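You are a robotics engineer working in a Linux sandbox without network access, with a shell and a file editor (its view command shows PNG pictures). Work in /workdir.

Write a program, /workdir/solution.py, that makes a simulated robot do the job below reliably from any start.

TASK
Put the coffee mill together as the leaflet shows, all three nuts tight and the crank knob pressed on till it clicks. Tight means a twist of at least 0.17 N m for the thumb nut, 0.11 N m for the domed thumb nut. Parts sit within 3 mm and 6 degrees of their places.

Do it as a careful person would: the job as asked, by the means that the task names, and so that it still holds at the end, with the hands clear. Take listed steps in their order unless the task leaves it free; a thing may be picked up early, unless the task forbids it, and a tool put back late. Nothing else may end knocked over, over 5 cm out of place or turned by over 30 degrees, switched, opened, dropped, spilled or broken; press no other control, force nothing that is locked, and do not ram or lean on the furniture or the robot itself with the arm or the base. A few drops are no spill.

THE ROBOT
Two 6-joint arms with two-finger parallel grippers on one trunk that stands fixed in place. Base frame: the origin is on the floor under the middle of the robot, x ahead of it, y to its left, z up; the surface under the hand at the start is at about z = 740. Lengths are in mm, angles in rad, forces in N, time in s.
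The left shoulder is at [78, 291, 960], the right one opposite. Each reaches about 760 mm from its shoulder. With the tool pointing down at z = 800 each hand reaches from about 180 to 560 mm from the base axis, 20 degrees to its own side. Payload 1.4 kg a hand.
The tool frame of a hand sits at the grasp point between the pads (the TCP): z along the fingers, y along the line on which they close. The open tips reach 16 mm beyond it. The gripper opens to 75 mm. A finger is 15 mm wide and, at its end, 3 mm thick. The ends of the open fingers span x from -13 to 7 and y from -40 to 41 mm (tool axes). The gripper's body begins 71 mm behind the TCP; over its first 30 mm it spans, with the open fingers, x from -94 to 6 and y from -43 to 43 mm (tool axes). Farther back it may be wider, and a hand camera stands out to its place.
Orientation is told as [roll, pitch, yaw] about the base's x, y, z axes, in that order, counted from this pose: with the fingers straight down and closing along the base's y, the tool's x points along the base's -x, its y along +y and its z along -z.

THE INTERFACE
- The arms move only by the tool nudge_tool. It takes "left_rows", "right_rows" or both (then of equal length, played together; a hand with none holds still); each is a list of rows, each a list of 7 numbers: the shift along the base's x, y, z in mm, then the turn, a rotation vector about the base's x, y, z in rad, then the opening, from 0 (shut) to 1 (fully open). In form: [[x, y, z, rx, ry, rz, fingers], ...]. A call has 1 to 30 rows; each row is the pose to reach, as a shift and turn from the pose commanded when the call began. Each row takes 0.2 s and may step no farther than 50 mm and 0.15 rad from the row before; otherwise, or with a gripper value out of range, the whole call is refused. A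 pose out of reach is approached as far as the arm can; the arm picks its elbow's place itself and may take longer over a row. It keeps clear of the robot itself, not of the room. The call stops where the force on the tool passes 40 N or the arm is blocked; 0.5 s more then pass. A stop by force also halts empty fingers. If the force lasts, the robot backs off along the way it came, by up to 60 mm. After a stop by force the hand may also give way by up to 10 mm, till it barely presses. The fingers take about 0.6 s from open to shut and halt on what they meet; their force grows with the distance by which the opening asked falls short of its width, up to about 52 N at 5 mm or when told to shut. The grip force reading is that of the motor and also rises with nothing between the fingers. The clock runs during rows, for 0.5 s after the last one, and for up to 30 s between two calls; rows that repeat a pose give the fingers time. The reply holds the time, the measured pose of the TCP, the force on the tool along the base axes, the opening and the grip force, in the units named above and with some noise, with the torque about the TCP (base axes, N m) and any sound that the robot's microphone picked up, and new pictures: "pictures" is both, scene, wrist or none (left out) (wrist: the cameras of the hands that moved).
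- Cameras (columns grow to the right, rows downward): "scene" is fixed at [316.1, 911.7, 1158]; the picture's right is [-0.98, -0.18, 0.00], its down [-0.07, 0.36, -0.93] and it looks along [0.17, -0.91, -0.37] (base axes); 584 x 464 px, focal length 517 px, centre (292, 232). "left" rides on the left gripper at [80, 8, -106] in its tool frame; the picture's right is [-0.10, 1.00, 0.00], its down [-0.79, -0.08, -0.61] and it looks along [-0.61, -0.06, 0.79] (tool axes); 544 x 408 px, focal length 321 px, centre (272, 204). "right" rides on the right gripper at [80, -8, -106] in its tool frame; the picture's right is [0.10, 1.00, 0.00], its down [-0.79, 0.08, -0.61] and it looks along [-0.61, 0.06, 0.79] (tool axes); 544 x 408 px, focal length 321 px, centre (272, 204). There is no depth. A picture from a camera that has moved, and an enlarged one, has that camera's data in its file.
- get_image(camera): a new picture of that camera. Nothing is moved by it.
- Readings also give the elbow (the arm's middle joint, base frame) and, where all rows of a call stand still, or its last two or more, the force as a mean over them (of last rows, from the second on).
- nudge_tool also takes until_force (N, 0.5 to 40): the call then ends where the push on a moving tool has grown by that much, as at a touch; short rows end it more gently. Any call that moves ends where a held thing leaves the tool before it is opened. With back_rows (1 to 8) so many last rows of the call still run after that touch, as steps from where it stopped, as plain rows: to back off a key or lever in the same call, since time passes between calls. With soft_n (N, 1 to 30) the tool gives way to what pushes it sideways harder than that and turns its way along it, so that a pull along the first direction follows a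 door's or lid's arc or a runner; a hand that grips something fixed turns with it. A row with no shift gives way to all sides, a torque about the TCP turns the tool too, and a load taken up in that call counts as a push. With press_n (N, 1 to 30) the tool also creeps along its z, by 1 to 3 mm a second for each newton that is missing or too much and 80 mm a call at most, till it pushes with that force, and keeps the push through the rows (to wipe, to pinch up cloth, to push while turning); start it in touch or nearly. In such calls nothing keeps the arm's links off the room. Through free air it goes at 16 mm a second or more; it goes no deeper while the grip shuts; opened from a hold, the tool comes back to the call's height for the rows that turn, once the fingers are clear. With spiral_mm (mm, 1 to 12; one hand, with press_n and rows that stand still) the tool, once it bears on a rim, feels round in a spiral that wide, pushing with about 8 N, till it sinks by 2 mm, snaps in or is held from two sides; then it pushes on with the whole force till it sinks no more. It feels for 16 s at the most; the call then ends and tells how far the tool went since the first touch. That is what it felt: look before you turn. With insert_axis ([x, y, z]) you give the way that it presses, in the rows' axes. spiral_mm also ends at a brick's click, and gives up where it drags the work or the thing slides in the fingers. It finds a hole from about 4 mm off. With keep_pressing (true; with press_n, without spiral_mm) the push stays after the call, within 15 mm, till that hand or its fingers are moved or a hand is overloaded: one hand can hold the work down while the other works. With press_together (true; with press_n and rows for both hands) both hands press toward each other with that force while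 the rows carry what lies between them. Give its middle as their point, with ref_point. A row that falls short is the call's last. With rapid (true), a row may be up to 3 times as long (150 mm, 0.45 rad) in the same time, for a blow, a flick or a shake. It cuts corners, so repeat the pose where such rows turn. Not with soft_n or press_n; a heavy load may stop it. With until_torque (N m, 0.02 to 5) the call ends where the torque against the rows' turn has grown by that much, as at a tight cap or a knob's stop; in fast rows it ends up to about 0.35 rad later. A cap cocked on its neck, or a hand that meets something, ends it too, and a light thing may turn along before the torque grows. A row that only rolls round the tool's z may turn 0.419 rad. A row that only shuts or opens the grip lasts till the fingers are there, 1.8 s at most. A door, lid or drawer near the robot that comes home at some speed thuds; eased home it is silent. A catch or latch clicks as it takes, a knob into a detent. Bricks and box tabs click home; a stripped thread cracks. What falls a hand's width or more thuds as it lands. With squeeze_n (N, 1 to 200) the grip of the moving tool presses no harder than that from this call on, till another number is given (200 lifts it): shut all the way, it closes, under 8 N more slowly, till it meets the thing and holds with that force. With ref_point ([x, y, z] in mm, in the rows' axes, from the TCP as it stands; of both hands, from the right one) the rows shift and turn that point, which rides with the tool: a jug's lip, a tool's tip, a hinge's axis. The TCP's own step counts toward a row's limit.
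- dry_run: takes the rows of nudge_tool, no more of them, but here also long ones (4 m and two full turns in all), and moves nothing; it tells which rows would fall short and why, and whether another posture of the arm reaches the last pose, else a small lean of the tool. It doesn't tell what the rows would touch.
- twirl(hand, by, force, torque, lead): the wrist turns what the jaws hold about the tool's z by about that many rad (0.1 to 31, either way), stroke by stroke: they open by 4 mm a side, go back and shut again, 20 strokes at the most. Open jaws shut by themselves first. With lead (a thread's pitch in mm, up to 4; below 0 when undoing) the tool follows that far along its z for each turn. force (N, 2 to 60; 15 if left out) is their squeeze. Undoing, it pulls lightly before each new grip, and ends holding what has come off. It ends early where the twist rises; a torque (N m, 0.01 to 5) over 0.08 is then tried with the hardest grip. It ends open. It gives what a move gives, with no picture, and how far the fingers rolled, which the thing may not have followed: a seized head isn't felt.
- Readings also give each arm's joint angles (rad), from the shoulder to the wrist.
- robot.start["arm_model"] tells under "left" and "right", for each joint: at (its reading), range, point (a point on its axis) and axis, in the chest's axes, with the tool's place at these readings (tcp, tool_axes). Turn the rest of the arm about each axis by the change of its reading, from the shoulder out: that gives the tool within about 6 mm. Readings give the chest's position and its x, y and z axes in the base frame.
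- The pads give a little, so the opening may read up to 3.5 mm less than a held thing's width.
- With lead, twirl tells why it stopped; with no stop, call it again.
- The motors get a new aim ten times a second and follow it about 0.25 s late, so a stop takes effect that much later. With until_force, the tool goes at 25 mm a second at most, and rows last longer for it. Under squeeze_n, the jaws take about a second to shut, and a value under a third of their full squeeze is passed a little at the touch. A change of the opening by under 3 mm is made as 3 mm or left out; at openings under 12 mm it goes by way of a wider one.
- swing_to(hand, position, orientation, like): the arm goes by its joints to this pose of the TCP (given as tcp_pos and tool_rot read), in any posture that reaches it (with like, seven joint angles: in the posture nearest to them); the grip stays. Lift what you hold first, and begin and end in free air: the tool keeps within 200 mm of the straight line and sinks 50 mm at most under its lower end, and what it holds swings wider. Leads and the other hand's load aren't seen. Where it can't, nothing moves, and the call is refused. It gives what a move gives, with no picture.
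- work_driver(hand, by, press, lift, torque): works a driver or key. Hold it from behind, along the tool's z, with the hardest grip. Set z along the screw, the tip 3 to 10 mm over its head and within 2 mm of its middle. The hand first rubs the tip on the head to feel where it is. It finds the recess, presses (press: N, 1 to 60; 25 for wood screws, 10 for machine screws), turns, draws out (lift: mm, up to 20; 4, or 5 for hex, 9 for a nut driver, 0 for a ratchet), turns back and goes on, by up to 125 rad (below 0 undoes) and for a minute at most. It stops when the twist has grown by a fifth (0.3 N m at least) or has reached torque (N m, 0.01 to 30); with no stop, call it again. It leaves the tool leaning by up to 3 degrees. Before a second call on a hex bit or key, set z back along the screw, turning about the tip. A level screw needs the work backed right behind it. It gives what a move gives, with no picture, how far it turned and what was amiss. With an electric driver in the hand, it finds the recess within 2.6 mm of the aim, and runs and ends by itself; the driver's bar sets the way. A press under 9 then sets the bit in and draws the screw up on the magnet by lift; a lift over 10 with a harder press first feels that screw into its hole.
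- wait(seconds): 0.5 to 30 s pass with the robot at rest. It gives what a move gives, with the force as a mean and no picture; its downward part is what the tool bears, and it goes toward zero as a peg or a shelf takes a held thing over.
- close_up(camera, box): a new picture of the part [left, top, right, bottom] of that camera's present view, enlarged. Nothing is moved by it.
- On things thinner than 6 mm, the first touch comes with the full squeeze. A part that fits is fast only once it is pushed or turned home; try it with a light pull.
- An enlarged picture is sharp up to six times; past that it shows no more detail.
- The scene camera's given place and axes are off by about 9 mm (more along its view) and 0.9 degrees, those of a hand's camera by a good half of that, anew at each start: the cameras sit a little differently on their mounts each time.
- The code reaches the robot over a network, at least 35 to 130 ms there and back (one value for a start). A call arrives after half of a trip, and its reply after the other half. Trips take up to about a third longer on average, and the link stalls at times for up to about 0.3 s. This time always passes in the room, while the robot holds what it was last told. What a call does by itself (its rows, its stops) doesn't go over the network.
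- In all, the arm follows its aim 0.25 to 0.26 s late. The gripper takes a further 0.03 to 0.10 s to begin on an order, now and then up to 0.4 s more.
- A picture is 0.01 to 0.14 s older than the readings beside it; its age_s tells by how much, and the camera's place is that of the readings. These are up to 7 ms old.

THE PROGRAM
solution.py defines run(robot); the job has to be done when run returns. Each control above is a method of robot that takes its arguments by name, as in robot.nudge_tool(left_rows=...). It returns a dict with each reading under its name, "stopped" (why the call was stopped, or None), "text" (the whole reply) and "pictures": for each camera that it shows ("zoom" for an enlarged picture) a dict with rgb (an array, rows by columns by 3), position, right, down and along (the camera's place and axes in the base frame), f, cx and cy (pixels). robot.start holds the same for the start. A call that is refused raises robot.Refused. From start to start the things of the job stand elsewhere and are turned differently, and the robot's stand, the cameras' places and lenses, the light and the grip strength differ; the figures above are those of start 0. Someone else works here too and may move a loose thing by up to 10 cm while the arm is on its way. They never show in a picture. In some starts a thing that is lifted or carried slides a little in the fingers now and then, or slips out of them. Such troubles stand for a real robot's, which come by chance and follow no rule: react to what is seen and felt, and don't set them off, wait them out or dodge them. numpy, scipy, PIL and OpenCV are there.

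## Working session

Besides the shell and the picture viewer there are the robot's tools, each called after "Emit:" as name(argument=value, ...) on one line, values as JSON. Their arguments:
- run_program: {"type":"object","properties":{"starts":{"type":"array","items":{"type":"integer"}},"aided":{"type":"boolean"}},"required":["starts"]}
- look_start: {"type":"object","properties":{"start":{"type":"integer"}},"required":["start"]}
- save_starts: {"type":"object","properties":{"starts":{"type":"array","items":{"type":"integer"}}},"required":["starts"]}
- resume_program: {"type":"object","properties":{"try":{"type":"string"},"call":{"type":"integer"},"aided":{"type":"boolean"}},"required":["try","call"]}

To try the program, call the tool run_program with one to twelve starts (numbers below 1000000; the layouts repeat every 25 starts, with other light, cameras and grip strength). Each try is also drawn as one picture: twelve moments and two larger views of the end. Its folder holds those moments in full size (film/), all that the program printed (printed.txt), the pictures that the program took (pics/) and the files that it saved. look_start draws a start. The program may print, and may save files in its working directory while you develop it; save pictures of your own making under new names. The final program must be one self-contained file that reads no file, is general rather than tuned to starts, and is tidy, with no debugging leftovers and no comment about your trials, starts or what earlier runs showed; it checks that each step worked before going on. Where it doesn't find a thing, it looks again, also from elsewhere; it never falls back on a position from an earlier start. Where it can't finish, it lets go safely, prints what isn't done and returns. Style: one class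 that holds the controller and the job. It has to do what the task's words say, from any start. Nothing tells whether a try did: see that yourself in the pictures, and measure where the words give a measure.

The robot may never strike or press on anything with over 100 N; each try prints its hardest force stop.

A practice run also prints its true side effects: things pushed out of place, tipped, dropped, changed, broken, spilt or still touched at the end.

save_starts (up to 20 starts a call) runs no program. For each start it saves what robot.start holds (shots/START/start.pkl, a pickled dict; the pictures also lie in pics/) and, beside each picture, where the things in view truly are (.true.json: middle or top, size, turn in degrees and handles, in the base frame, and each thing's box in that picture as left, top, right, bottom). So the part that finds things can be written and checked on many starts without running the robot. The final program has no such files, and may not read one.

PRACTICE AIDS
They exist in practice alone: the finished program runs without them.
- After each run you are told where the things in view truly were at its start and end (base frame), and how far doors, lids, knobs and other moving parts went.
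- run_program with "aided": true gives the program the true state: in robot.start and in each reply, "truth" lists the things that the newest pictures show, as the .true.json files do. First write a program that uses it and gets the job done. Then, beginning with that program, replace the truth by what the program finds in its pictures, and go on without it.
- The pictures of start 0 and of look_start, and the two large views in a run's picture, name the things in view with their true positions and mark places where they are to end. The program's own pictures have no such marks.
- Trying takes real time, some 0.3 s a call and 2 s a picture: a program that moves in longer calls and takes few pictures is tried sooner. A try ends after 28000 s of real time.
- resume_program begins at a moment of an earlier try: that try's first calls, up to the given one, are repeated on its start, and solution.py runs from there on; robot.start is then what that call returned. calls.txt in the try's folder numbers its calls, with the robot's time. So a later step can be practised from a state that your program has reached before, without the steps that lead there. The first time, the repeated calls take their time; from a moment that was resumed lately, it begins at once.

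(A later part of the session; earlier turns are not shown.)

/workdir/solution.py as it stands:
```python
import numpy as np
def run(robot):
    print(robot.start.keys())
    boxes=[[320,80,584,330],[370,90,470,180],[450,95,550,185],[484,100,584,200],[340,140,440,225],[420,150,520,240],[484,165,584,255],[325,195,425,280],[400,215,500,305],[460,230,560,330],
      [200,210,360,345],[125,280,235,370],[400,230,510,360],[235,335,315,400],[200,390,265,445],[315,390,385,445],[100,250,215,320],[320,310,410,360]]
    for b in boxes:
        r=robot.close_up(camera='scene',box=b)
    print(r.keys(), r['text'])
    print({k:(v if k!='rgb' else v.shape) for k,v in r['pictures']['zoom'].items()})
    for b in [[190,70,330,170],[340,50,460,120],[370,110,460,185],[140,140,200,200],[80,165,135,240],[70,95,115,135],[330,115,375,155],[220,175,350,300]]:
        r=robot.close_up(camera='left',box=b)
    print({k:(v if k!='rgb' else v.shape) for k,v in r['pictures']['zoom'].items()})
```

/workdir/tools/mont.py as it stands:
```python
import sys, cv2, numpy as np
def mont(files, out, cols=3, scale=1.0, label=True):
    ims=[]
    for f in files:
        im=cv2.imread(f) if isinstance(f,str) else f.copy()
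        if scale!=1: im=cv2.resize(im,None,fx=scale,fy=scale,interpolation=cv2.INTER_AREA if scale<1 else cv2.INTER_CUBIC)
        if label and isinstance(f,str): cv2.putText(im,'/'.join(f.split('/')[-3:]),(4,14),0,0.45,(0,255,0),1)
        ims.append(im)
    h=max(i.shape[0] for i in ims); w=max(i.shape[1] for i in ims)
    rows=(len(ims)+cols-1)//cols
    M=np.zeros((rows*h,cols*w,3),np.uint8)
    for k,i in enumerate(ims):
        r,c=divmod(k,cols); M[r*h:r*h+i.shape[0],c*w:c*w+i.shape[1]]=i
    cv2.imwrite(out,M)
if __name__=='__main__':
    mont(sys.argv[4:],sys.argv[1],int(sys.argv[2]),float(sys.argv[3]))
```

View /workdir/viz/m1.png

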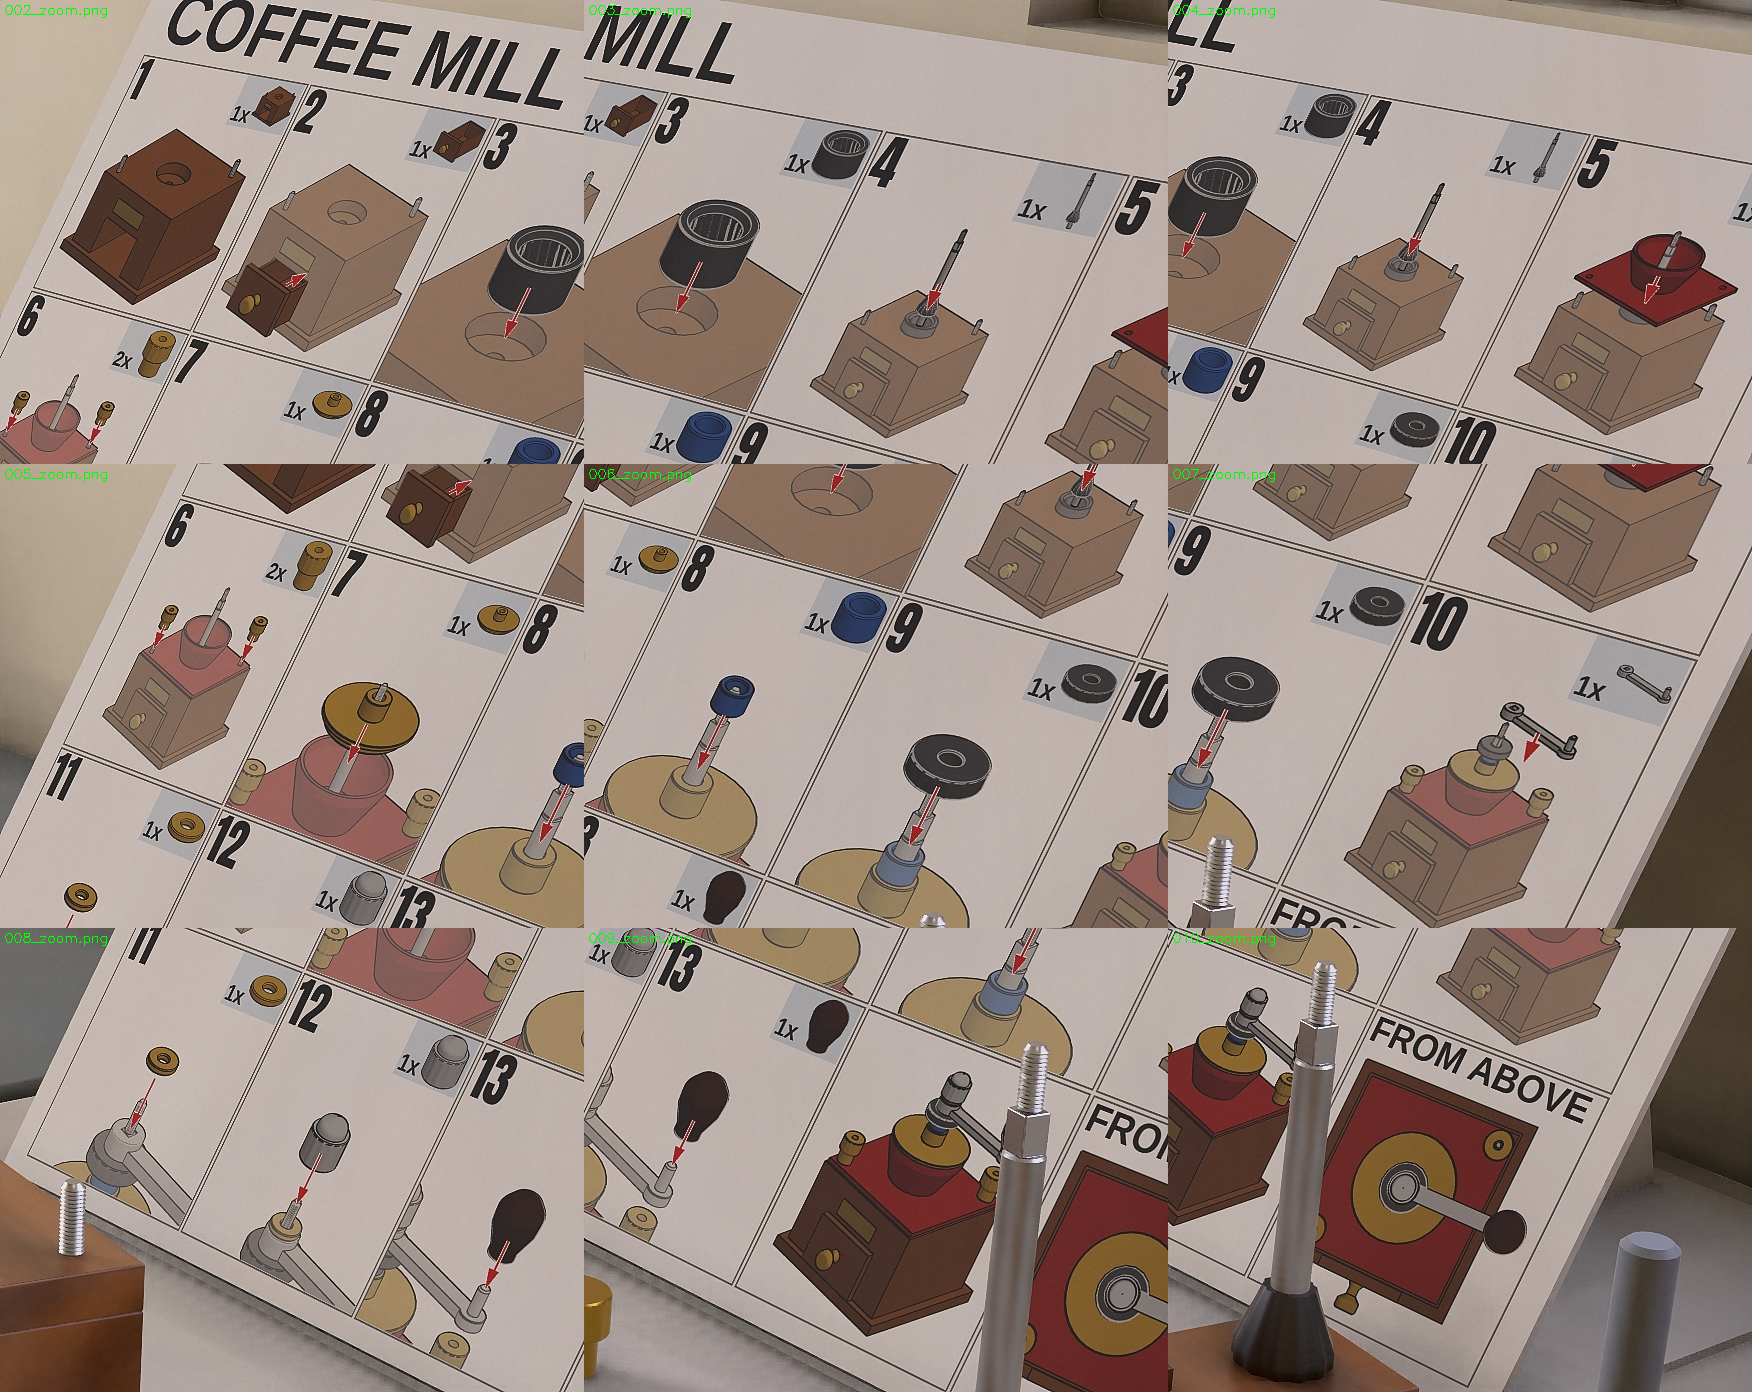

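```bash
cd /workdir/runs/004_start1/pics; python3 /workdir/tools/mont.py /workdir/viz/m1.png 3 1 $(ls *zoom*.png | sed -n 11,18p); python3 /workdir/tools/mont.py /workdir/viz/m2.png 3 1 $(ls *zoom*.png | sed -n 19,26p); cat ../calls.txt | head -5
```

```text
1 0.1 s close_up
2 0.2 s close_up
3 0.3 s close_up
4 0.5 s close_up
5 0.6 s close_up
```

View /workdir/viz/m1.png

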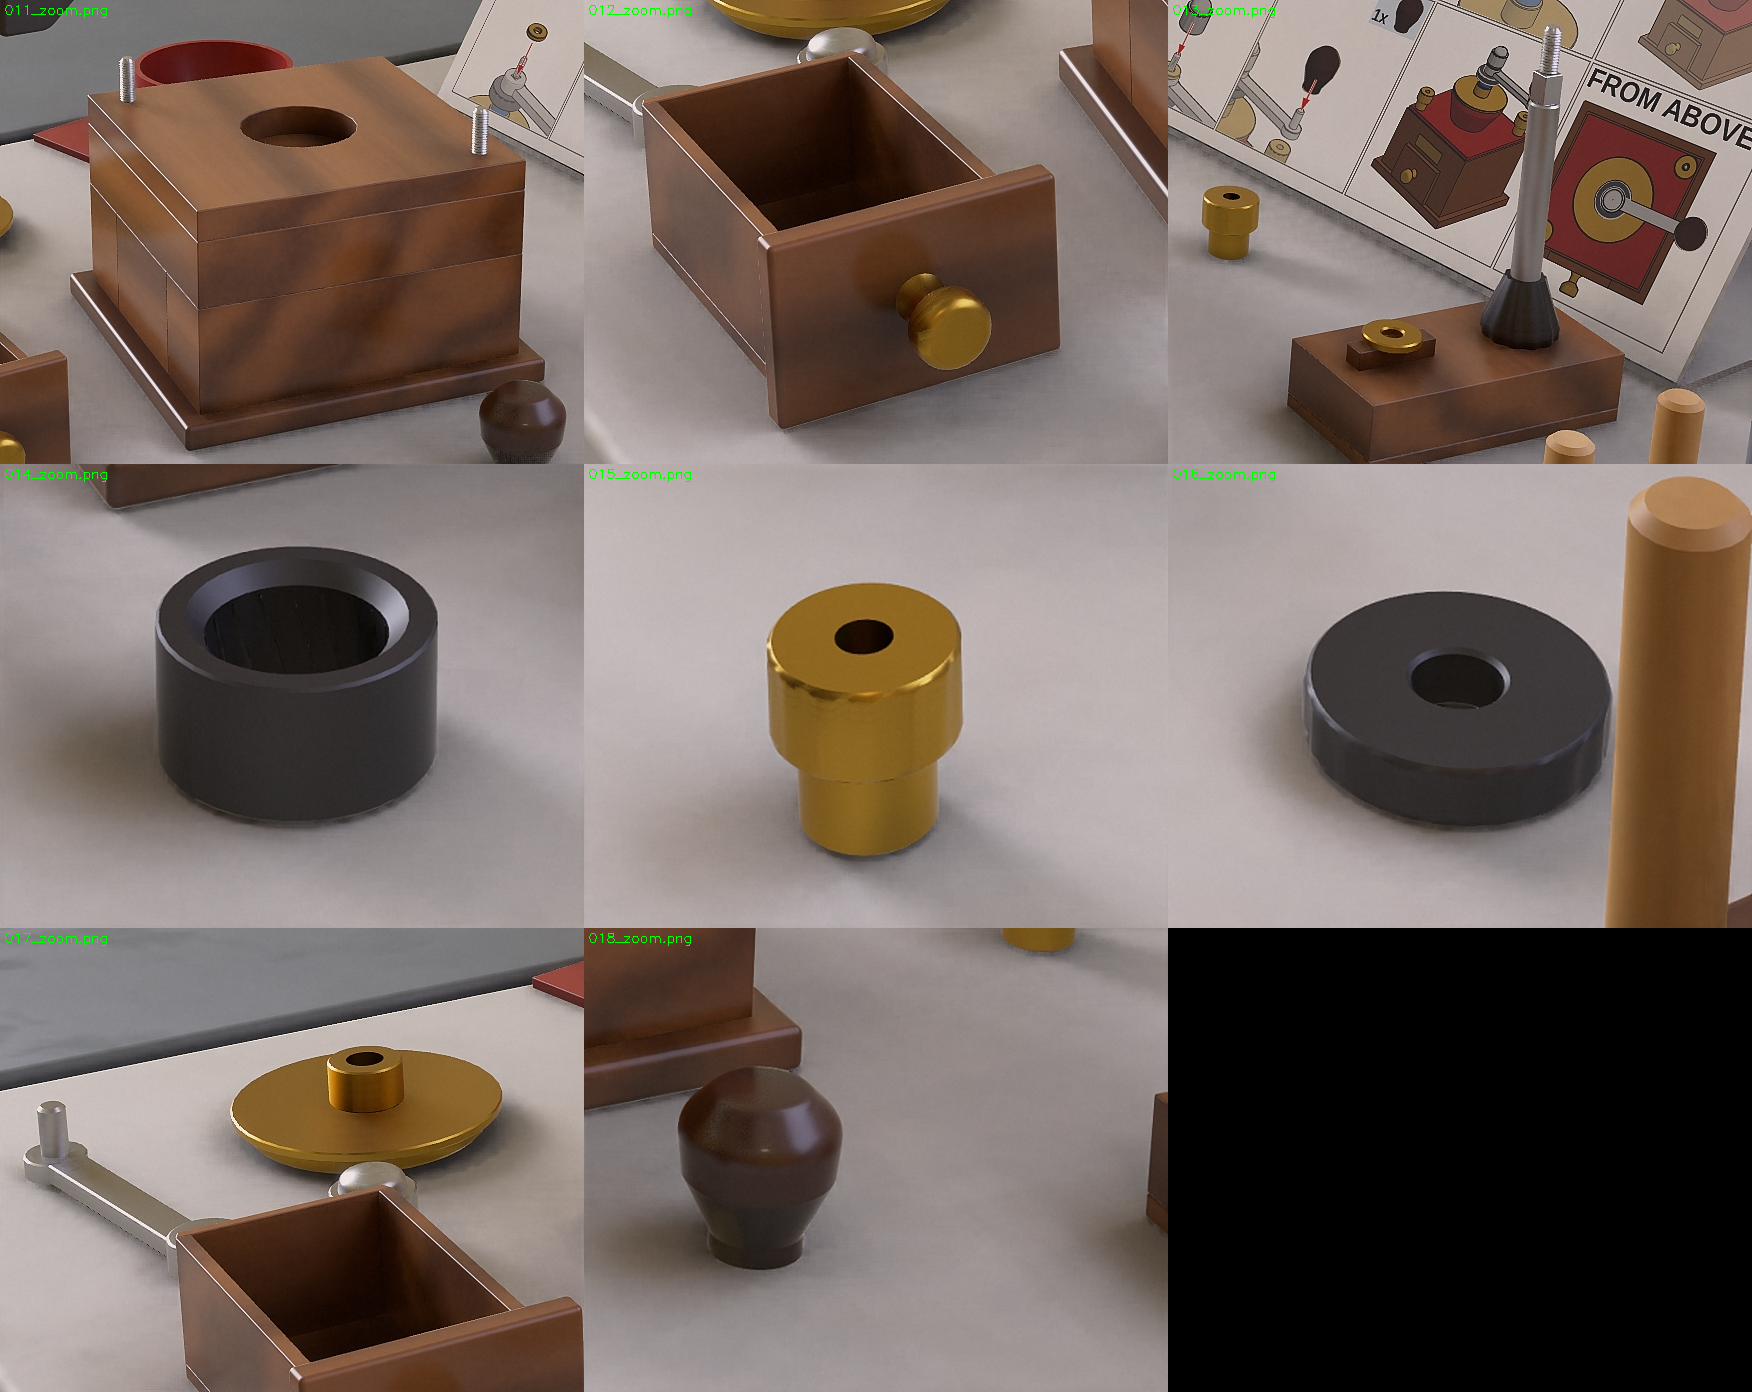

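View /workdir/viz/m2.png

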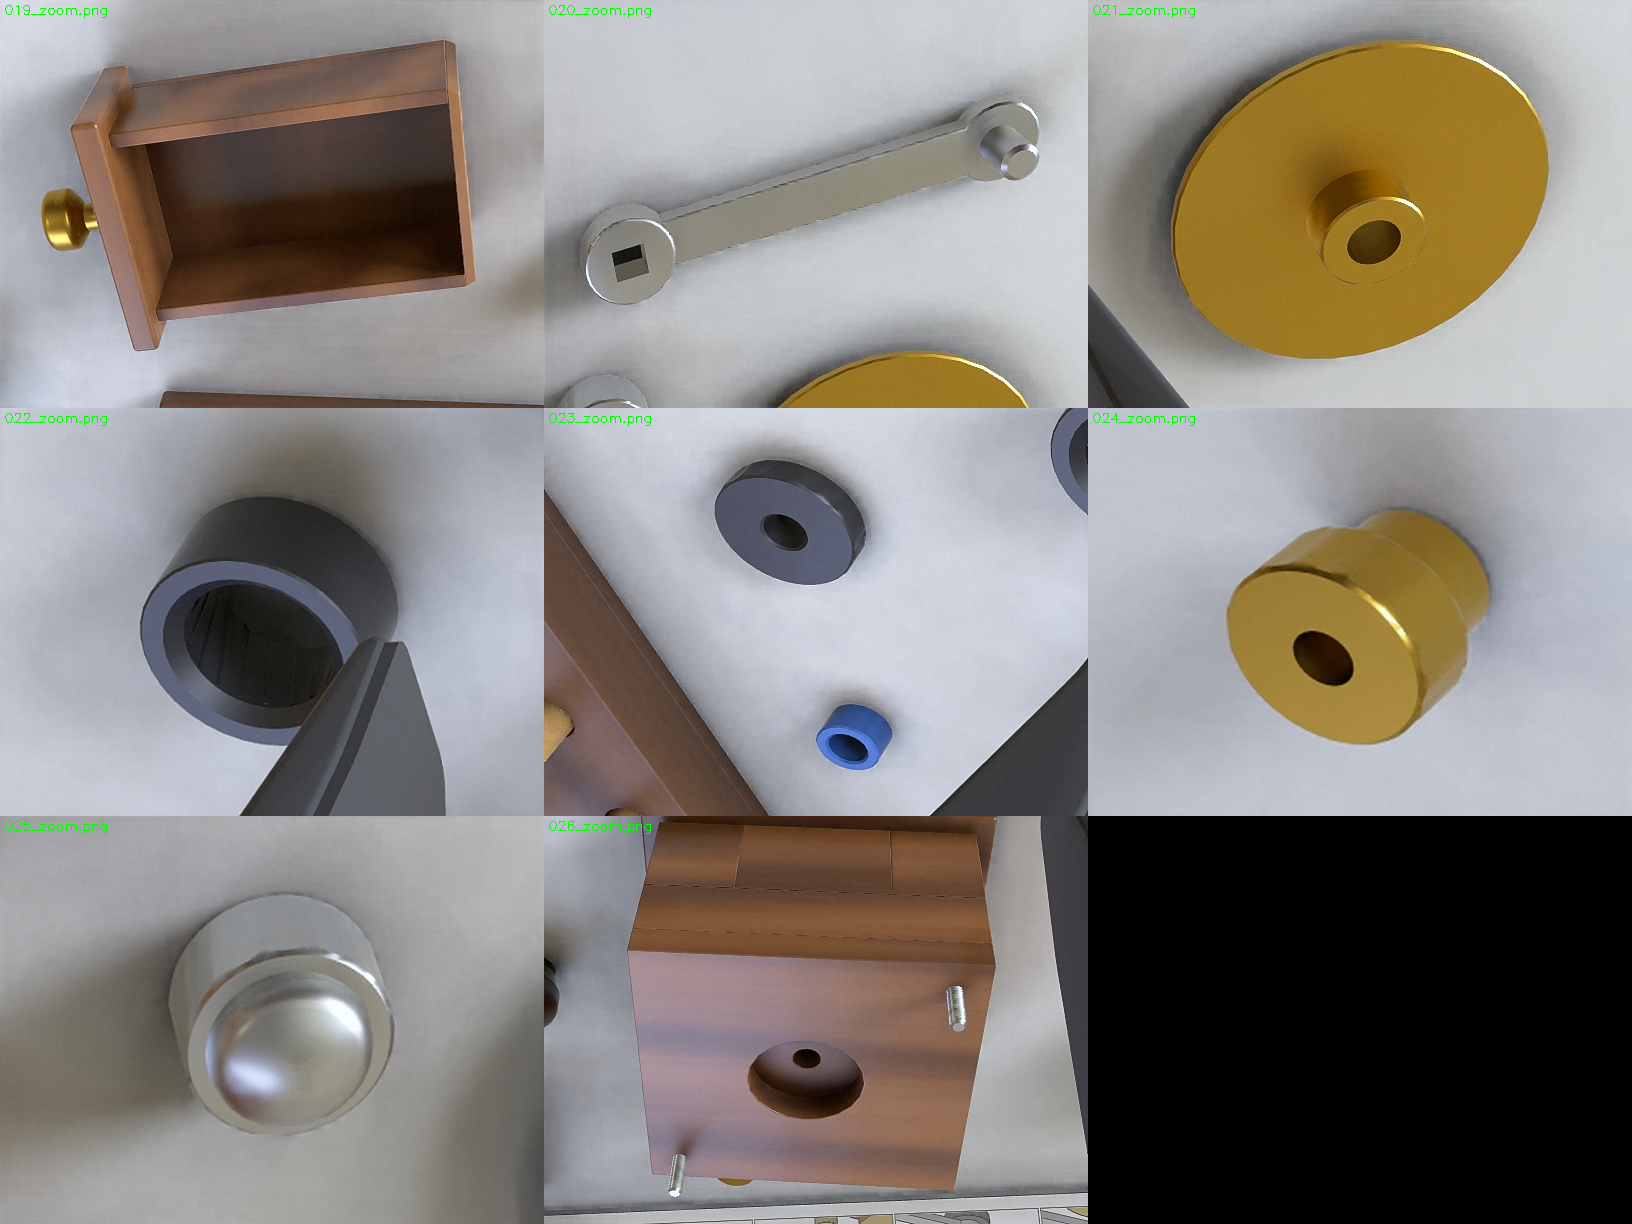

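```bash
cd /workdir; cat > tools/kin.py <<'E'
import numpy as np, pickle
from scipy.spatial.transform import Rotation as Rot
def rv(v): return Rot.from_rotvec(v).as_matrix()
R0=np.diag([-1.,1,-1])
def rpy2R(r): return Rot.from_euler('xyz',r).as_matrix()@R0
J=[0,1,3,4,5,6]
class Arm:
    def __init__(s,m,chest=(0,0,960)):
        s.q0=np.array(m['at'])[J]; s.p=np.array(m['point'])[J]+chest; a=np.array(m['axis'])[J]; s.a=a/np.linalg.norm(a,axis=1)[:,None]
        s.rng=np.array(m['range'])[J]; s.t=np.array(m['tcp'])+chest; s.R=Rot.from_matrix(np.array(m['tool_axes']).T).as_matrix()
    def fk(s,q,full=False):
        R=np.eye(3); t=np.zeros(3); P=[];A=[]
        for i in range(6):
            P.append(R@s.p[i]+t);A.append(R@s.a[i])
            r=rv(s.a[i]*(q[i]-s.q0[i])); t=t+R@(s.p[i]-r@s.p[i]); R=R@r
        if full: return R@s.t+t,R@s.R,np.array(P),np.array(A)
        return R@s.t+t,R@s.R
    def ik(s,p,R,q,it=60):
        q=np.array(q,float)
        for _ in range(it):
            t,Rc,P,A=s.fk(q,True)
            e=np.r_[p-t,200*Rot.from_matrix(R@Rc.T).as_rotvec()]
            if np.linalg.norm(e)<.01: break
            Jm=np.r_[np.cross(A,t-P).T,200*A.T]
            d=np.linalg.solve(Jm.T@Jm+25*np.eye(6),Jm.T@e); d*=min(1,.4/np.abs(d).max())
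            q=np.clip(q+d,s.rng[:,0],s.rng[:,1])
        return q,np.linalg.norm(e)
if __name__=='__main__':
    np.set_printoptions(precision=3,suppress=True,linewidth=150)
    d0=pickle.load(open('shots/0/start.pkl','rb'))
    for side in('left','right'):
        A=Arm(d0['arm_model'][side])
        for s in (0,1,3,14,15):
            d=pickle.load(open(f'shots/{s}/start.pkl','rb'))
            p,R=A.fk(np.array(d[side+'_joint angles'])[J])
            Rr=rpy2R(d[side+'_tool_rot']); c=d['pictures'][side]
            print(side,s,p-d[side+'_tcp_pos'],Rot.from_matrix(R@Rr.T).as_rotvec(), Rr.T@(c['position']-d[side+'_tcp_pos']),Rr.T@c['along'],Rr.T@c['right'],c['f'],c['rgb'].shape,d['pictures']['scene']['f'])
        t,R,P,Ax=A.fk(np.array([0,0,np.pi/2,np.pi/2,np.pi/2,0]),True); print(t);print(R);print(P);print(Ax)
    A=Arm(d0['arm_model']['left'])
    for z in (750,800,850,900,950,980):
      for pitch in (0,15,30,45):
        out=[]
        for yaw in (0,60,90,115):
            ok=[]
            q=A.q0.copy(); q[0]=0
            for r in range(100,760,10):
                R=rv([0,-np.radians(pitch),0])@rv([0,0,np.radians(yaw)])@R0
                q,e=A.ik(np.array([60+r,300,z]),R,q,20)
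                if e<1: ok.append(r)
            out.append((ok[0],ok[-1]) if ok else None)
        print(z,pitch,out)
E
python3 tools/kin.py; pip list 2>/dev/null | head -60
```

```text
left 0 [ 0.293 -0.059 -0.222] [ 0.001 -0.    -0.001] [  79.925    7.239 -106.514] [-0.61  -0.061  0.79 ] [-0.098  0.995  0.001] 321.1 (408, 544, 3) 517.0
left 1 [ 0.078 -0.412 -0.102] [-0.001  0.001 -0.   ] [  78.925    8.228 -106.546] [-0.608 -0.061  0.792] [-0.098  0.995  0.001] 321.1 (408, 544, 3) 636.3
left 3 [-0.205  0.053 -0.191] [0.    0.001 0.002] [  79.066    7.641 -106.514] [-0.609 -0.059  0.791] [-0.097  0.995 -0.   ] 321.1 (408, 544, 3) 495.3
left 14 [ 0.093 -0.264 -0.232] [-0.001  0.001 -0.   ] [  79.63     8.582 -106.682] [-0.609 -0.058  0.791] [-0.098  0.995 -0.002] 321.1 (408, 544, 3) 531.5
left 15 [0.12  0.062 0.125] [ 0.001 -0.001 -0.001] [  78.742    7.459 -106.755] [-0.61 -0.06  0.79] [-0.099  0.995 -0.001] 321.1 (408, 544, 3) 637.4
[ 281.01   299.993 1043.705]
[[-1.  0. -0.]
 [ 0.  1.  0.]
 [ 0.  0. -1.]]
[[  60.     300.     919.1  ]
 [  80.036  299.992  960.   ]
 [  80.01   300.    1223.949]
 [ 325.006  299.995 1283.966]
 [ 364.557  299.981 1209.907]
 [ 325.062  299.998 1174.663]]
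[[ 0.  0. -1.]
 [ 0.  1.  0.]
 [ 0.  1.  0.]
 [ 0.  1.  0.]
 [ 1. -0. -0.]
 [ 0. -0.  1.]]
right 0 [-0.354  0.525 -0.33 ] [0.001 0.001 0.002] [  80.18    -8.166 -105.8  ] [-0.61   0.059  0.79 ] [0.098 0.995 0.001] 321.1 (408, 544, 3) 517.0
right 1 [-0.38  -0.136  0.067] [ 0.001  0.001 -0.002] [  79.091   -7.213 -105.73 ] [-0.608  0.059  0.792] [ 0.095  0.995 -0.001] 321.1 (408, 544, 3) 636.3
right 3 [-0.091  0.182 -0.178] [0.001 0.001 0.002] [  78.724   -8.098 -105.723] [-0.609  0.061  0.791] [ 0.099  0.995 -0.   ] 321.1 (408, 544, 3) 495.3
right 14 [ 0.347 -0.064 -0.481] [0.001 0.001 0.   ] [  79.7     -7.337 -105.552] [-0.608  0.061  0.791] [ 0.097  0.995 -0.002] 321.1 (408, 544, 3) 531.5
right 15 [ 0.11  -0.056 -0.276] [-0.001  0.002  0.   ] [  78.502   -7.917 -105.934] [-0.609  0.059  0.791] [0.097 0.995 0.   ] 321.1 (408, 544, 3) 637.4
[ 280.998 -300.023 1043.699]
[[-1. -0. -0.]
 [-0.  1. -0.]
 [ 0. -0. -1.]]
[[  60.    -300.     919.1  ]
 [  79.97  -300.02   960.   ]
 [  80.009 -299.968 1224.006]
 [ 325.044 -299.969 1284.031]
 [ 364.459 -300.015 1209.998]
 [ 325.041 -300.009 1174.728]]
[[ 0.  0.  1.]
 [-0.  1.  0.]
 [-0.  1. -0.]
 [-0.  1. -0.]
 [-1. -0.  0.]
 [-0. -0. -1.]]
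750 0 [(100, 490), (100, 510), (100, 530), (110, 550)]
750 15 [(120, 550), (140, 570), (160, 590), (180, 610)]
750 30 [(190, 610), (200, 630), (220, 650), (240, 670)]
750 45 [(250, 670), (250, 690), (260, 700), (280, 710)]
800 0 [(100, 480), (100, 500), (100, 520), (100, 540)]
800 15 [(100, 550), (100, 570), (110, 590), (140, 610)]
800 30 [(150, 610), (180, 630), (200, 650), (230, 670)]
800 45 [(240, 670), (250, 690), (270, 700), (290, 710)]
850 0 [(100, 470), (100, 490), (100, 510), (100, 530)]
850 15 [(100, 530), (100, 560), (100, 580), (100, 600)]
850 30 [(100, 600), (100, 620), (100, 640), (100, 660)]
850 45 [(140, 660), (100, 680), (100, 700), (100, 710)]
900 0 [(100, 450), (100, 470), (100, 490), (100, 510)]
900 15 [(100, 520), (100, 540), (100, 560), (100, 580)]
900 30 [(100, 590), (100, 610), (100, 630), (100, 650)]
900 45 [(110, 650), (100, 670), (100, 690), (100, 710)]
950 0 [(100, 410), (100, 430), (100, 450), (100, 470)]
950 15 [(100, 500), (100, 520), (100, 540), (100, 560)]
950 30 [(100, 570), (100, 590), (100, 610), (110, 630)]
950 45 [(100, 640), (110, 660), (120, 680), (130, 690)]
980 0 [(100, 380), (100, 400), (100, 420), (120, 440)]
980 15 [(100, 480), (100, 500), (100, 530), (100, 550)]
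980 30 [(100, 550), (100, 570), (100, 600), (120, 620)]
980 45 [(100, 620), (110, 640), (130, 660), (140, 680)]
```

```bash
cd /workdir; cat > tools/devbase.py <<'E'
import numpy as np, pickle, time
from scipy.spatial.transform import Rotation as Rot
np.set_printoptions(precision=2,suppress=True,linewidth=170)
def rv(v): return Rot.from_rotvec(v).as_matrix()
def lg(R): return Rot.from_matrix(R).as_rotvec()
R0=np.diag([-1.,1,-1])
def rpy2R(r): return Rot.from_euler('xyz',r).as_matrix()@R0
def ori(yaw=0,pitch=0,roll=0): return rv([0,0,np.radians(yaw)])@rv([0,-np.radians(pitch),0])@rv([np.radians(roll),0,0])@R0
class Dev:
    def __init__(s,robot):
        s.r=robot; s.st=dict(robot.start); s.log=[('start',{},s.strip(robot.start))]; s.open={h:min(1,s.st[h+'_opening']/75) for h in('left','right')}
        s.cmd={h:s.pose(h) for h in('left','right')}; s.truth=robot.start.get('truth'); s.n=0
    def strip(s,r):
        r=dict(r); r['pictures']={c:{k:v for k,v in p.items() if k!='rgb'} for c,p in (r.get('pictures') or {}).items()}; return r
    def call(s,name,**k):
        r=getattr(s.r,name)(**k); s.n+=1; s.log.append((name,k,s.strip(r)))
        s.st.update({a:b for a,b in r.items() if a not in('pictures',)})
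        if r.get('truth'): s.truth=r['truth']
        return r
    def save(s): pickle.dump(s.log,open('log.pkl','wb'))
    def pose(s,h): return np.array(s.st[h+'_tcp_pos']),rpy2R(s.st[h+'_tool_rot'])
    def thing(s,n,k=0): return [t for t in s.truth if t['name']==n][k]
    def nudge(s,h,dp=(0,0,0),dr=(0,0,0),op=None,step=30,n=None,hold=0,**k):
        dp=np.array(dp,float);dr=np.array(dr,float)
        if op is not None: s.open[h]=op
        n=n or max(1,int(np.ceil(max(np.linalg.norm(dp)/step,np.linalg.norm(dr)/.13))))
        rows=[[*(dp*min(i,n)/n),*(dr*min(i,n)/n),s.open[h]] for i in range(1,n+1+hold)]
        rows=[[float(x) for x in r] for r in rows]
        r=s.call('nudge_tool',**{h+'_rows':rows},**k)
        s.cmd[h]=(s.cmd[h][0]+dp,rv(dr)@s.cmd[h][1])
        if r['stopped']: print('   STOP',r['stopped'])
        return r
    def go(s,h,p,R=None,**k):
        p0,Rc=s.pose(h); R=Rc if R is None else R
        return s.nudge(h,np.array(p)-p0,lg(R@Rc.T),**k)
    def show(s,h,tag=''):
        p,R=s.pose(h); print(f"[{s.n}] {tag} t={s.st['time_s']} p={p} rot={np.degrees(s.st[h+'_tool_rot'])} F={s.st[h+'_contact_force']} T={s.st[h+'_wrist_torque']} op={s.st[h+'_opening']} g={s.st[h+'_grasp_force']}")
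E
cat > tools/mk.sh <<'E'
#!/bin/bash
cat /workdir/tools/devbase.py "$1" > /workdir/solution.py
E
chmod +x tools/mk.sh; mkdir -p exp; cat > exp/e1.py <<'E'
def run(robot):
    d=Dev(robot); h='left'
    t0=time.time()
    d.show(h)
    for dp in [(0,0,0),(10,0,0),(1,0,0),(1,0,0),(1,0,0),(-1,0,0),(-1,0,0),(-1,0,0),(-1,0,0),(-1,0,0),(-2,0,0),(-2,0,0),(0,1,0),(0,1,0),(0,1,0),(0,2,0),(0,2,0),(0,2,0),(0,-1,0),(0,-1,0),(0,-2,0),(0,-2,0),(0,-2,0),(0,-2,0),(0,0,-2),(0,0,-2),(0,0,-2),(0,0,-2),(0,0,2),(0,0,2),(0,0,2),(0,0,2),(0,0,2),(50,0,0),(-50,0,0),(0,50,0),(0,-50,0)]:
        r=d.nudge(h,dp); p,R=d.pose(h)
        print(dp,'err',p-d.cmd[h][0],np.degrees(lg(R@d.cmd[h][1].T)),'F',d.st[h+'_contact_force'],d.st['time_s'])
    print(r['text']); print(time.time()-t0)
    rng=np.random.default_rng(0)
    c=np.array(d.thing('coffee mill case')['centre'])
    for i in range(24):
        yaw=rng.uniform(-80,40); pitch=rng.uniform(-12,20); roll=rng.uniform(-10,10)
        R=ori(yaw,pitch,roll)
        dist=rng.uniform(220,330)
        cam=c+[rng.uniform(-20,20),rng.uniform(-20,20),30]-R@np.array([-.45,0,.89])*dist
        p=cam-R@np.array([80,8,-106.]); p[2]=max(p[2],890)
        r=d.go(h,p,R,pictures='wrist',hold=2)
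        pp,RR=d.pose(h); print(d.n,p,yaw,pitch,'err',pp-p,np.degrees(lg(RR@R.T)),'F',d.st[h+'_contact_force'])
    print(time.time()-t0)
    d.save()
E
tools/mk.sh exp/e1.py
```

```text
(no output)
```

Emit:
run_program(starts=[12], aided=true)

```text
start 12: the program ran to its end; ended at 85 s after 61 calls; force stops 0; side effects: none; picture: runs/005_start12/film.png
truly, at the start (base frame, mm): coffee mill case middle [368.0, 153.0, 794.0], turned -92.0 degrees; mill drawer middle [215.0, 182.0, 763.0], turned -20.0 degrees; grinding ring middle [497.0, 40.0, 752.0], turned 4.0 degrees; spindle middle [523.0, -52.0, 813.0], turned -96.0 degrees; hopper middle [463.0, 310.0, 760.0], turned -93.0 degrees; hopper lid middle [313.0, 361.0, 751.0], turned 85.0 degrees; bush middle [411.0, -48.0, 745.0], turned -63.0 degrees; setting wheel middle [242.0, -16.0, 744.0], turned 65.0 degrees; crank middle [210.0, 349.0, 750.0], turned 133.0 degrees; washer middle [472.0, -47.0, 774.0], turned -96.0 degrees; thumb nut middle [326.0, -104.0, 752.0], turned -32.0 degrees; thumb nut middle [484.0, 94.0, 752.0], turned 14.0 degrees; domed thumb nut middle [520.0, 195.0, 751.0], turned -66.0 degrees; crank knob middle [396.0, 8.0, 757.0], turned -94.0 degrees; bamboo peg middle [307.0, -155.0, 790.0], turned -90.0 degrees; bamboo peg middle [349.0, -155.0, 790.0], turned -90.0 degrees
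truly, at the end (base frame, mm): coffee mill case middle [368.0, 153.0, 794.0], turned -92.0 degrees; mill drawer middle [215.0, 182.0, 763.0], turned -20.0 degrees; grinding ring middle [497.0, 40.0, 752.0], turned 4.0 degrees; spindle middle [523.0, -52.0, 813.0], turned -96.0 degrees; hopper middle [463.0, 310.0, 760.0], turned -93.0 degrees; hopper lid middle [313.0, 361.0, 751.0], turned 85.0 degrees; bush middle [411.0, -48.0, 745.0], turned -63.0 degrees; setting wheel middle [242.0, -16.0, 744.0], turned 65.0 degrees; crank middle [210.0, 349.0, 750.0], turned 133.0 degrees; washer middle [472.0, -47.0, 774.0], turned -96.0 degrees; thumb nut middle [326.0, -104.0, 752.0], turned -32.0 degrees; thumb nut middle [484.0, 94.0, 752.0], turned 14.0 degrees; domed thumb nut middle [520.0, 195.0, 751.0], turned -66.0 degrees; crank knob middle [396.0, 8.0, 757.0], turned -94.0 degrees; bamboo peg middle [307.0, -155.0, 790.0], turned -90.0 degrees; bamboo peg middle [349.0, -155.0, 790.0], turned -90.0 degrees
173638026994 err [-1.5   2.09 -5.72] [ 0.14  0.49 -1.12] F [0.6, 0.7, -3.9]
43 [312.55 155.29 983.72] 2.613607668512813 0.44548556733132116 err [ 3.15 -0.09  7.88] [ 1.17 -0.98  1.47] F [5.5, -2.7, 3.2]
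44 [296.08 146.84 930.78] -21.69975694018531 16.463610699168008 err [-1.28 -2.34  0.12] [-0.98  1.34 -0.3 ] F [5.4, -3.1, 1.2]
45 [ 298.18  165.61 1002.4 ] -8.68399637603639 -1.1868407837717356 err [-2.38  3.39  0.9 ] [ 0.53 -1.69 -1.12] F [-6.8, 3.0, -4.6]
46 [344.98 183.31 924.43] -69.91815877011382 14.644612724908729 err [ 1.92 -2.31 -1.03] [0.76 1.49 1.05] F [5.2, -3.2, 0.5]
47 [325.54 154.74 997.87] -39.66595273452076 -7.19105705936515 err [ 0.36  1.76 -0.17] [-2.03 -2.22 -2.04] F [-5.0, 4.1, -3.1]
48 [338.47 188.2  974.25] -31.453779221416617 -5.647582575703829 err [-0.37  1.3   5.95] [ 1.2  -0.09  0.57] F [0.4, 1.0, 2.0]
49 [340.13 213.29 911.86] -56.0581467238144 18.14761953620793 err [-0.73 -1.09 -8.36] [1.17 1.72 0.42] F [5.6, -2.5, 0.4]
50 [298.18 202.1  935.87] -27.154741434105922 18.54689579810359 err [ 5.52 -2.3   3.23] [-0.99 -1.31 -0.84] F [5.0, -0.2, 1.7]
51 [338.96 119.57 958.99] 33.873240992531834 2.7214444578910744 err [-5.06  6.23 -0.29] [ 0.43  0.18 -0.28] F [-6.6, 5.0, -3.6]
52 [255.72 193.97 987.36] -30.241298077319506 11.50347429723934 err [ 2.28 -3.47 -0.36] [0.64 0.41 1.38] F [3.6, -1.9, 2.4]
53 [278.05 130.09 967.72] 31.290871434947192 18.973638077588685 err [-1.65 -2.19  1.68] [-0.17  0.11 -1.18] F [3.5, -1.7, 3.3]
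54 [287.74 226.24 962.84] -62.14831853210025 19.12412204233456 err [ 4.66 -1.74 -0.54] [-0.24 -0.79  0.65] F [4.0, -2.4, 2.4]
55 [281.54 149.55 946.32] 16.225669446196946 17.552965113071025 err [-7.44  4.25 -4.12] [-0.82  0.03 -1.06] F [-3.6, 3.9, -2.2]
56 [355.66 167.62 910.32] -75.13871465738785 11.424198261009945 err [-0.36 -0.62  2.78] [ 0.11 -0.73  1.09] F [-6.7, 1.5, -1.7]
57 [356.99 108.2  916.01] 10.95412028277137 4.408279144386498 err [0.71 0.8  1.99] [-1.32 -0.31 -0.75] F [-6.6, 5.7, -1.4]
58 [298.8  150.18 964.12] -38.68280254350498 1.7695594223306657 err [ 3.9  -3.58 -4.32] [ 0.18 -0.08  1.16] F [4.5, -3.9, 1.7]
59 [347.22 151.43 944.42] 26.574198479101582 -4.77217829064562 err [-0.42  2.27  6.38] [ 0.94 -1.41 -1.9 ] F [1.1, -0.8, 2.5]
60 [329.87 144.06 949.68] 17.165293109533323 5.9352304641979465 err [-0.57 -2.36 -5.48] [-0.69  1.92  1.34] F [4.8, -2.4, 2.3]
61 [348.87 102.49 971.92] 35.089317123693064 -0.17905884506621206 err [-3.67  3.01  1.98] [-0.18 -0.69 -0.71] F [-6.4, 5.1, -3.0]
82.06838393211365
```

```bash
cd /workdir; head -62 runs/005_start12/printed.txt | cut -c1-150; ls runs/005_start12 runs/005_start12/pics | head -20; python3 tools/mont.py viz/m1.png 3 1 runs/005_start12/pics/0{01,02,03,04,05,06}_left.png
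```

```text
[0]  t=0.0 p=[289.7 166.2 994.5] rot=[ 0.23 -0.17 -0.52] F=[-0.8, 0.1, 0.4] T=[0.01, -0.04, -0.03] op=75.0 g=0.0
(0, 0, 0) err [ 0.1 -0.1  0. ] [0. 0. 0.] F [0.4, 0.6, 0.0] 0.8
(10, 0, 0) err [-4.7 -0.2 -0.5] [0.   0.06 0.23] F [-5.4, 1.7, -3.4] 1.6
(1, 0, 0) err [-4.6 -0.7 -0.6] [-0.   -0.06  0.11] F [-6.4, 1.7, -3.8] 2.3
(1, 0, 0) err [-4.  -0.6  0.4] [-0.17 -0.23  0.11] F [-6.4, 1.7, -3.7] 3.1
(1, 0, 0) err [-3.4 -0.7  0.3] [-0.17 -0.23  0.11] F [-7.0, 1.4, -3.8] 3.9
(-1, 0, 0) err [-2.3 -0.7  0.4] [-0.17 -0.23  0.11] F [-4.3, 1.3, -3.2] 4.7
(-1, 0, 0) err [-1.3 -0.8  0.4] [-0.17 -0.23  0.11] F [-4.0, 0.6, -0.9] 5.5
(-1, 0, 0) err [-0.2 -0.9  0.4] [-0.17 -0.34  0.11] F [1.1, -0.3, 0.8] 6.3
(-1, 0, 0) err [ 0.8 -0.9  0.4] [-0.17 -0.34  0.11] F [0.0, 0.7, 0.7] 7.0
(-1, 0, 0) err [ 1.7 -0.9  0.4] [-0.23 -0.34  0.11] F [2.3, -1.4, 0.5] 7.8
(-2, 0, 0) err [ 3.3 -1.5  0.2] [-0.17 -0.34 -0.  ] F [4.1, -1.9, 2.9] 8.6
(-2, 0, 0) err [ 3.7 -1.2 -1.1] [ 0.    0.06 -0.06] F [5.5, -2.1, 2.8] 9.4
(0, 1, 0) err [ 3.1 -1.8 -1.4] [ 0.06  0.17 -0.06] F [5.5, -3.4, 2.7] 10.2
(0, 1, 0) err [ 3.3 -2.2 -2. ] [0.06 0.29 0.11] F [5.6, -2.2, 2.7] 11.0
(0, 1, 0) err [ 3.3 -3.  -2. ] [0.06 0.29 0.11] F [5.3, -3.6, 2.2] 11.8
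(0, 2, 0) err [ 2.1 -3.9 -2.3] [0.18 0.4  0.11] F [5.1, -4.3, 2.5] 12.5
(0, 2, 0) err [ 1.9 -3.1 -2.5] [0.18 0.46 0.23] F [5.5, -3.4, 3.2] 13.3
(0, 2, 0) err [ 2.6 -3.3 -2. ] [0.18 0.46 0.23] F [5.7, -3.9, 2.4] 14.1
(0, -1, 0) err [ 2.2 -2.1 -2.2] [0.18 0.46 0.11] F [5.9, -3.3, 2.6] 14.9
(0, -1, 0) err [ 2.1 -1.3 -2.2] [0.18 0.46 0.11] F [5.8, -2.6, 3.0] 15.7
(0, -2, 0) err [ 1.6 -0.1 -2.2] [ 0.18  0.46 -0.  ] F [4.8, -2.3, 1.5] 16.5
(0, -2, 0) err [ 1.4  1.5 -2.2] [ 0.18  0.46 -0.11] F [3.5, -0.1, 2.1] 17.2
(0, -2, 0) err [ 0.6  1.8 -2.3] [ 0.18  0.46 -0.11] F [1.5, 0.5, 0.7] 18.0
(0, -2, 0) err [ 0.3  2.7 -2.4] [ 0.18  0.46 -0.11] F [0.6, 1.1, -1.1] 18.8
(0, 0, -2) err [-0.1  1.5 -0.5] [ 0.18  0.46 -0.11] F [2.3, -0.9, 0.5] 19.6
(0, 0, -2) err [1.4 0.7 1.3] [-0.06  0.06 -0.06] F [3.1, -0.8, 2.4] 20.4
(0, 0, -2) err [2.2 0.5 3. ] [-0.12 -0.11 -0.06] F [3.5, 0.0, 2.6] 21.2
(0, 0, -2) err [1.2 0.7 1.9] [ 0.    0.11 -0.06] F [4.1, -1.4, 2.5] 21.9
(0, 0, 2) err [ 1.5  0.6 -0.1] [ 0.    0.11 -0.06] F [3.1, 0.0, 0.7] 22.7
(0, 0, 2) err [ 1.2  0.7 -2. ] [ 0.    0.11 -0.06] F [1.4, 0.2, -0.5] 23.5
(0, 0, 2) err [-0.2  1.4 -3.9] [ 0.18  0.46 -0.11] F [-2.5, 1.4, -2.9] 24.3
(0, 0, 2) err [-1.2  1.9 -5.5] [ 0.29  0.68 -0.06] F [-2.5, 1.2, -3.0] 25.1
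(0, 0, 2) err [-0.7  1.6 -4.8] [ 0.29  0.57 -0.06] F [-3.3, 1.8, -3.4] 25.9
(50, 0, 0) err [-0.4 -1.4 -0.6] [-0.35 -0.86  0.63] F [-5.1, 2.1, -3.1] 26.9
(-50, 0, 0) err [1.  1.8 0.8] [ 0.3   0.68 -0.57] F [4.5, -1.3, 3.2] 27.8
(0, 50, 0) err [ 1.3 -2.2 -0.4] [0.29 0.46 1.26] F [4.8, -2.7, 3.3] 28.8
(0, -50, 0) err [-4.1  3.6  0.1] [ 0.06  0.17 -1.09] F [-5.3, 2.9, -3.6] 29.8
time_s: 29.8
left_tcp_pos: [289.6, 168.8, 996.6]
left_tool_rot: [0.005, 0.0, -0.028]
left_contact_force: [-5.3, 2.9, -3.6]
left_wrist_torque: [0.04, 0.0, -0.06]
left_opening: 75.0
left_grasp_force: 0.1
left_joint angles: [0.454, 0.124, 0.0, 1.628, 1.391, 1.574, 0.426]
left_elbow: [107.1, 277.2, 1222.0]
right_tcp_pos: [311.7, -116.9, 995.1]
right_tool_rot: [0.002, -0.005, 0.014]
right_contact_force: [1.0, -0.1, -0.9]
right_wrist_torque: [0.04, 0.0, 0.01]
right_opening: 75.0
right_grasp_force: 0.1
right_joint angles: [0.557, 0.291, 0.0, 1.428, 1.417, 1.573, 0.543]
right_elbow: [142.0, -249.1, 1213.0]
left joints allow a turn about the tool's z of: [2.618, -1.571]
chest position: [-0.0, -0.1, 960.1]
chest axes: [[1.0, 0.0, 0.0], [0.0, 1.0, 0.0], [0.0, 0.0, 1.0]]
24.536742210388184
38 [366.57 177.08 916.53] -3.5645975214254833 -3.36682515955615 err [-1.77 -1.68  1.07] [1.   0.25 1.61] F [-7.0, 1.5, -2.0]
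39 [280.42 134.93 988.82] -7.203706907938411 11.343889951487949 err [ 9.18 -6.33 -0.42] [-1.58 -0.25 -1.13] F [5.2, -2.7, 1.5]
40 [382.42 136.66 933.34] 22.88851319050832 -10.92526159022514 err [-4.82  6.04  0.26] [ 0.8  -0.33 -0.6 ] F [-9.0, 3.3, -2.9]
runs/005_start12:
calls.txt
film
film.png
log.pkl
pics
printed.txt
solution.py

runs/005_start12/pics:
000_left.json
000_left.png
000_right.json
000_right.png
000_scene.json
000_scene.png
043_left.json
043_left.png
044_left.json
044_left.png[ WARN:0@0.010] global loadsave.cpp:275 findDecoder imread_('runs/005_start12/pics/001_left.png'): can't open/read file: check file path/integrity
[ WARN:0@0.011] global loadsave.cpp:275 findDecoder imread_('runs/005_start12/pics/002_left.png'): can't open/read file: check file path/integrity
[ WARN:0@0.011] global loadsave.cpp:275 findDecoder imread_('runs/005_start12/pics/003_left.png'): can't open/read file: check file path/integrity
[ WARN:0@0.011] global loadsave.cpp:275 findDecoder imread_('runs/005_start12/pics/004_left.png'): can't open/read file: check file path/integrity
[ WARN:0@0.011] global loadsave.cpp:275 findDecoder imread_('runs/005_start12/pics/005_left.png'): can't open/read file: check file path/integrity
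[ WARN:0@0.011] global loadsave.cpp:275 findDecoder imread_('runs/005_start12/pics/006_left.png'): can't open/read file: check file path/integrity
Traceback (most recent call last):
  File "/workdir/tools/mont.py", line 16, in <module>
    mont(sys.argv[4:],sys.argv[1],int(sys.argv[2]),float(sys.argv[3]))
    ~~~~^^^^^^^^^^^^^^^^^^^^^^^^^^^^^^^^^^^^^^^^^^^^^^^^^^^^^^^^^^^^^^
  File "/workdir/tools/mont.py", line 9, in mont
    h=max(i.shape[0] for i in ims); w=max(i.shape[1] for i in ims)
  File "/workdir/tools/mont.py", line 9, in <genexpr>
    h=max(i.shape[0] for i in ims); w=max(i.shape[1] for i in ims)
          ^^^^^^^
AttributeError: 'NoneType' object has no attribute 'shape'
```

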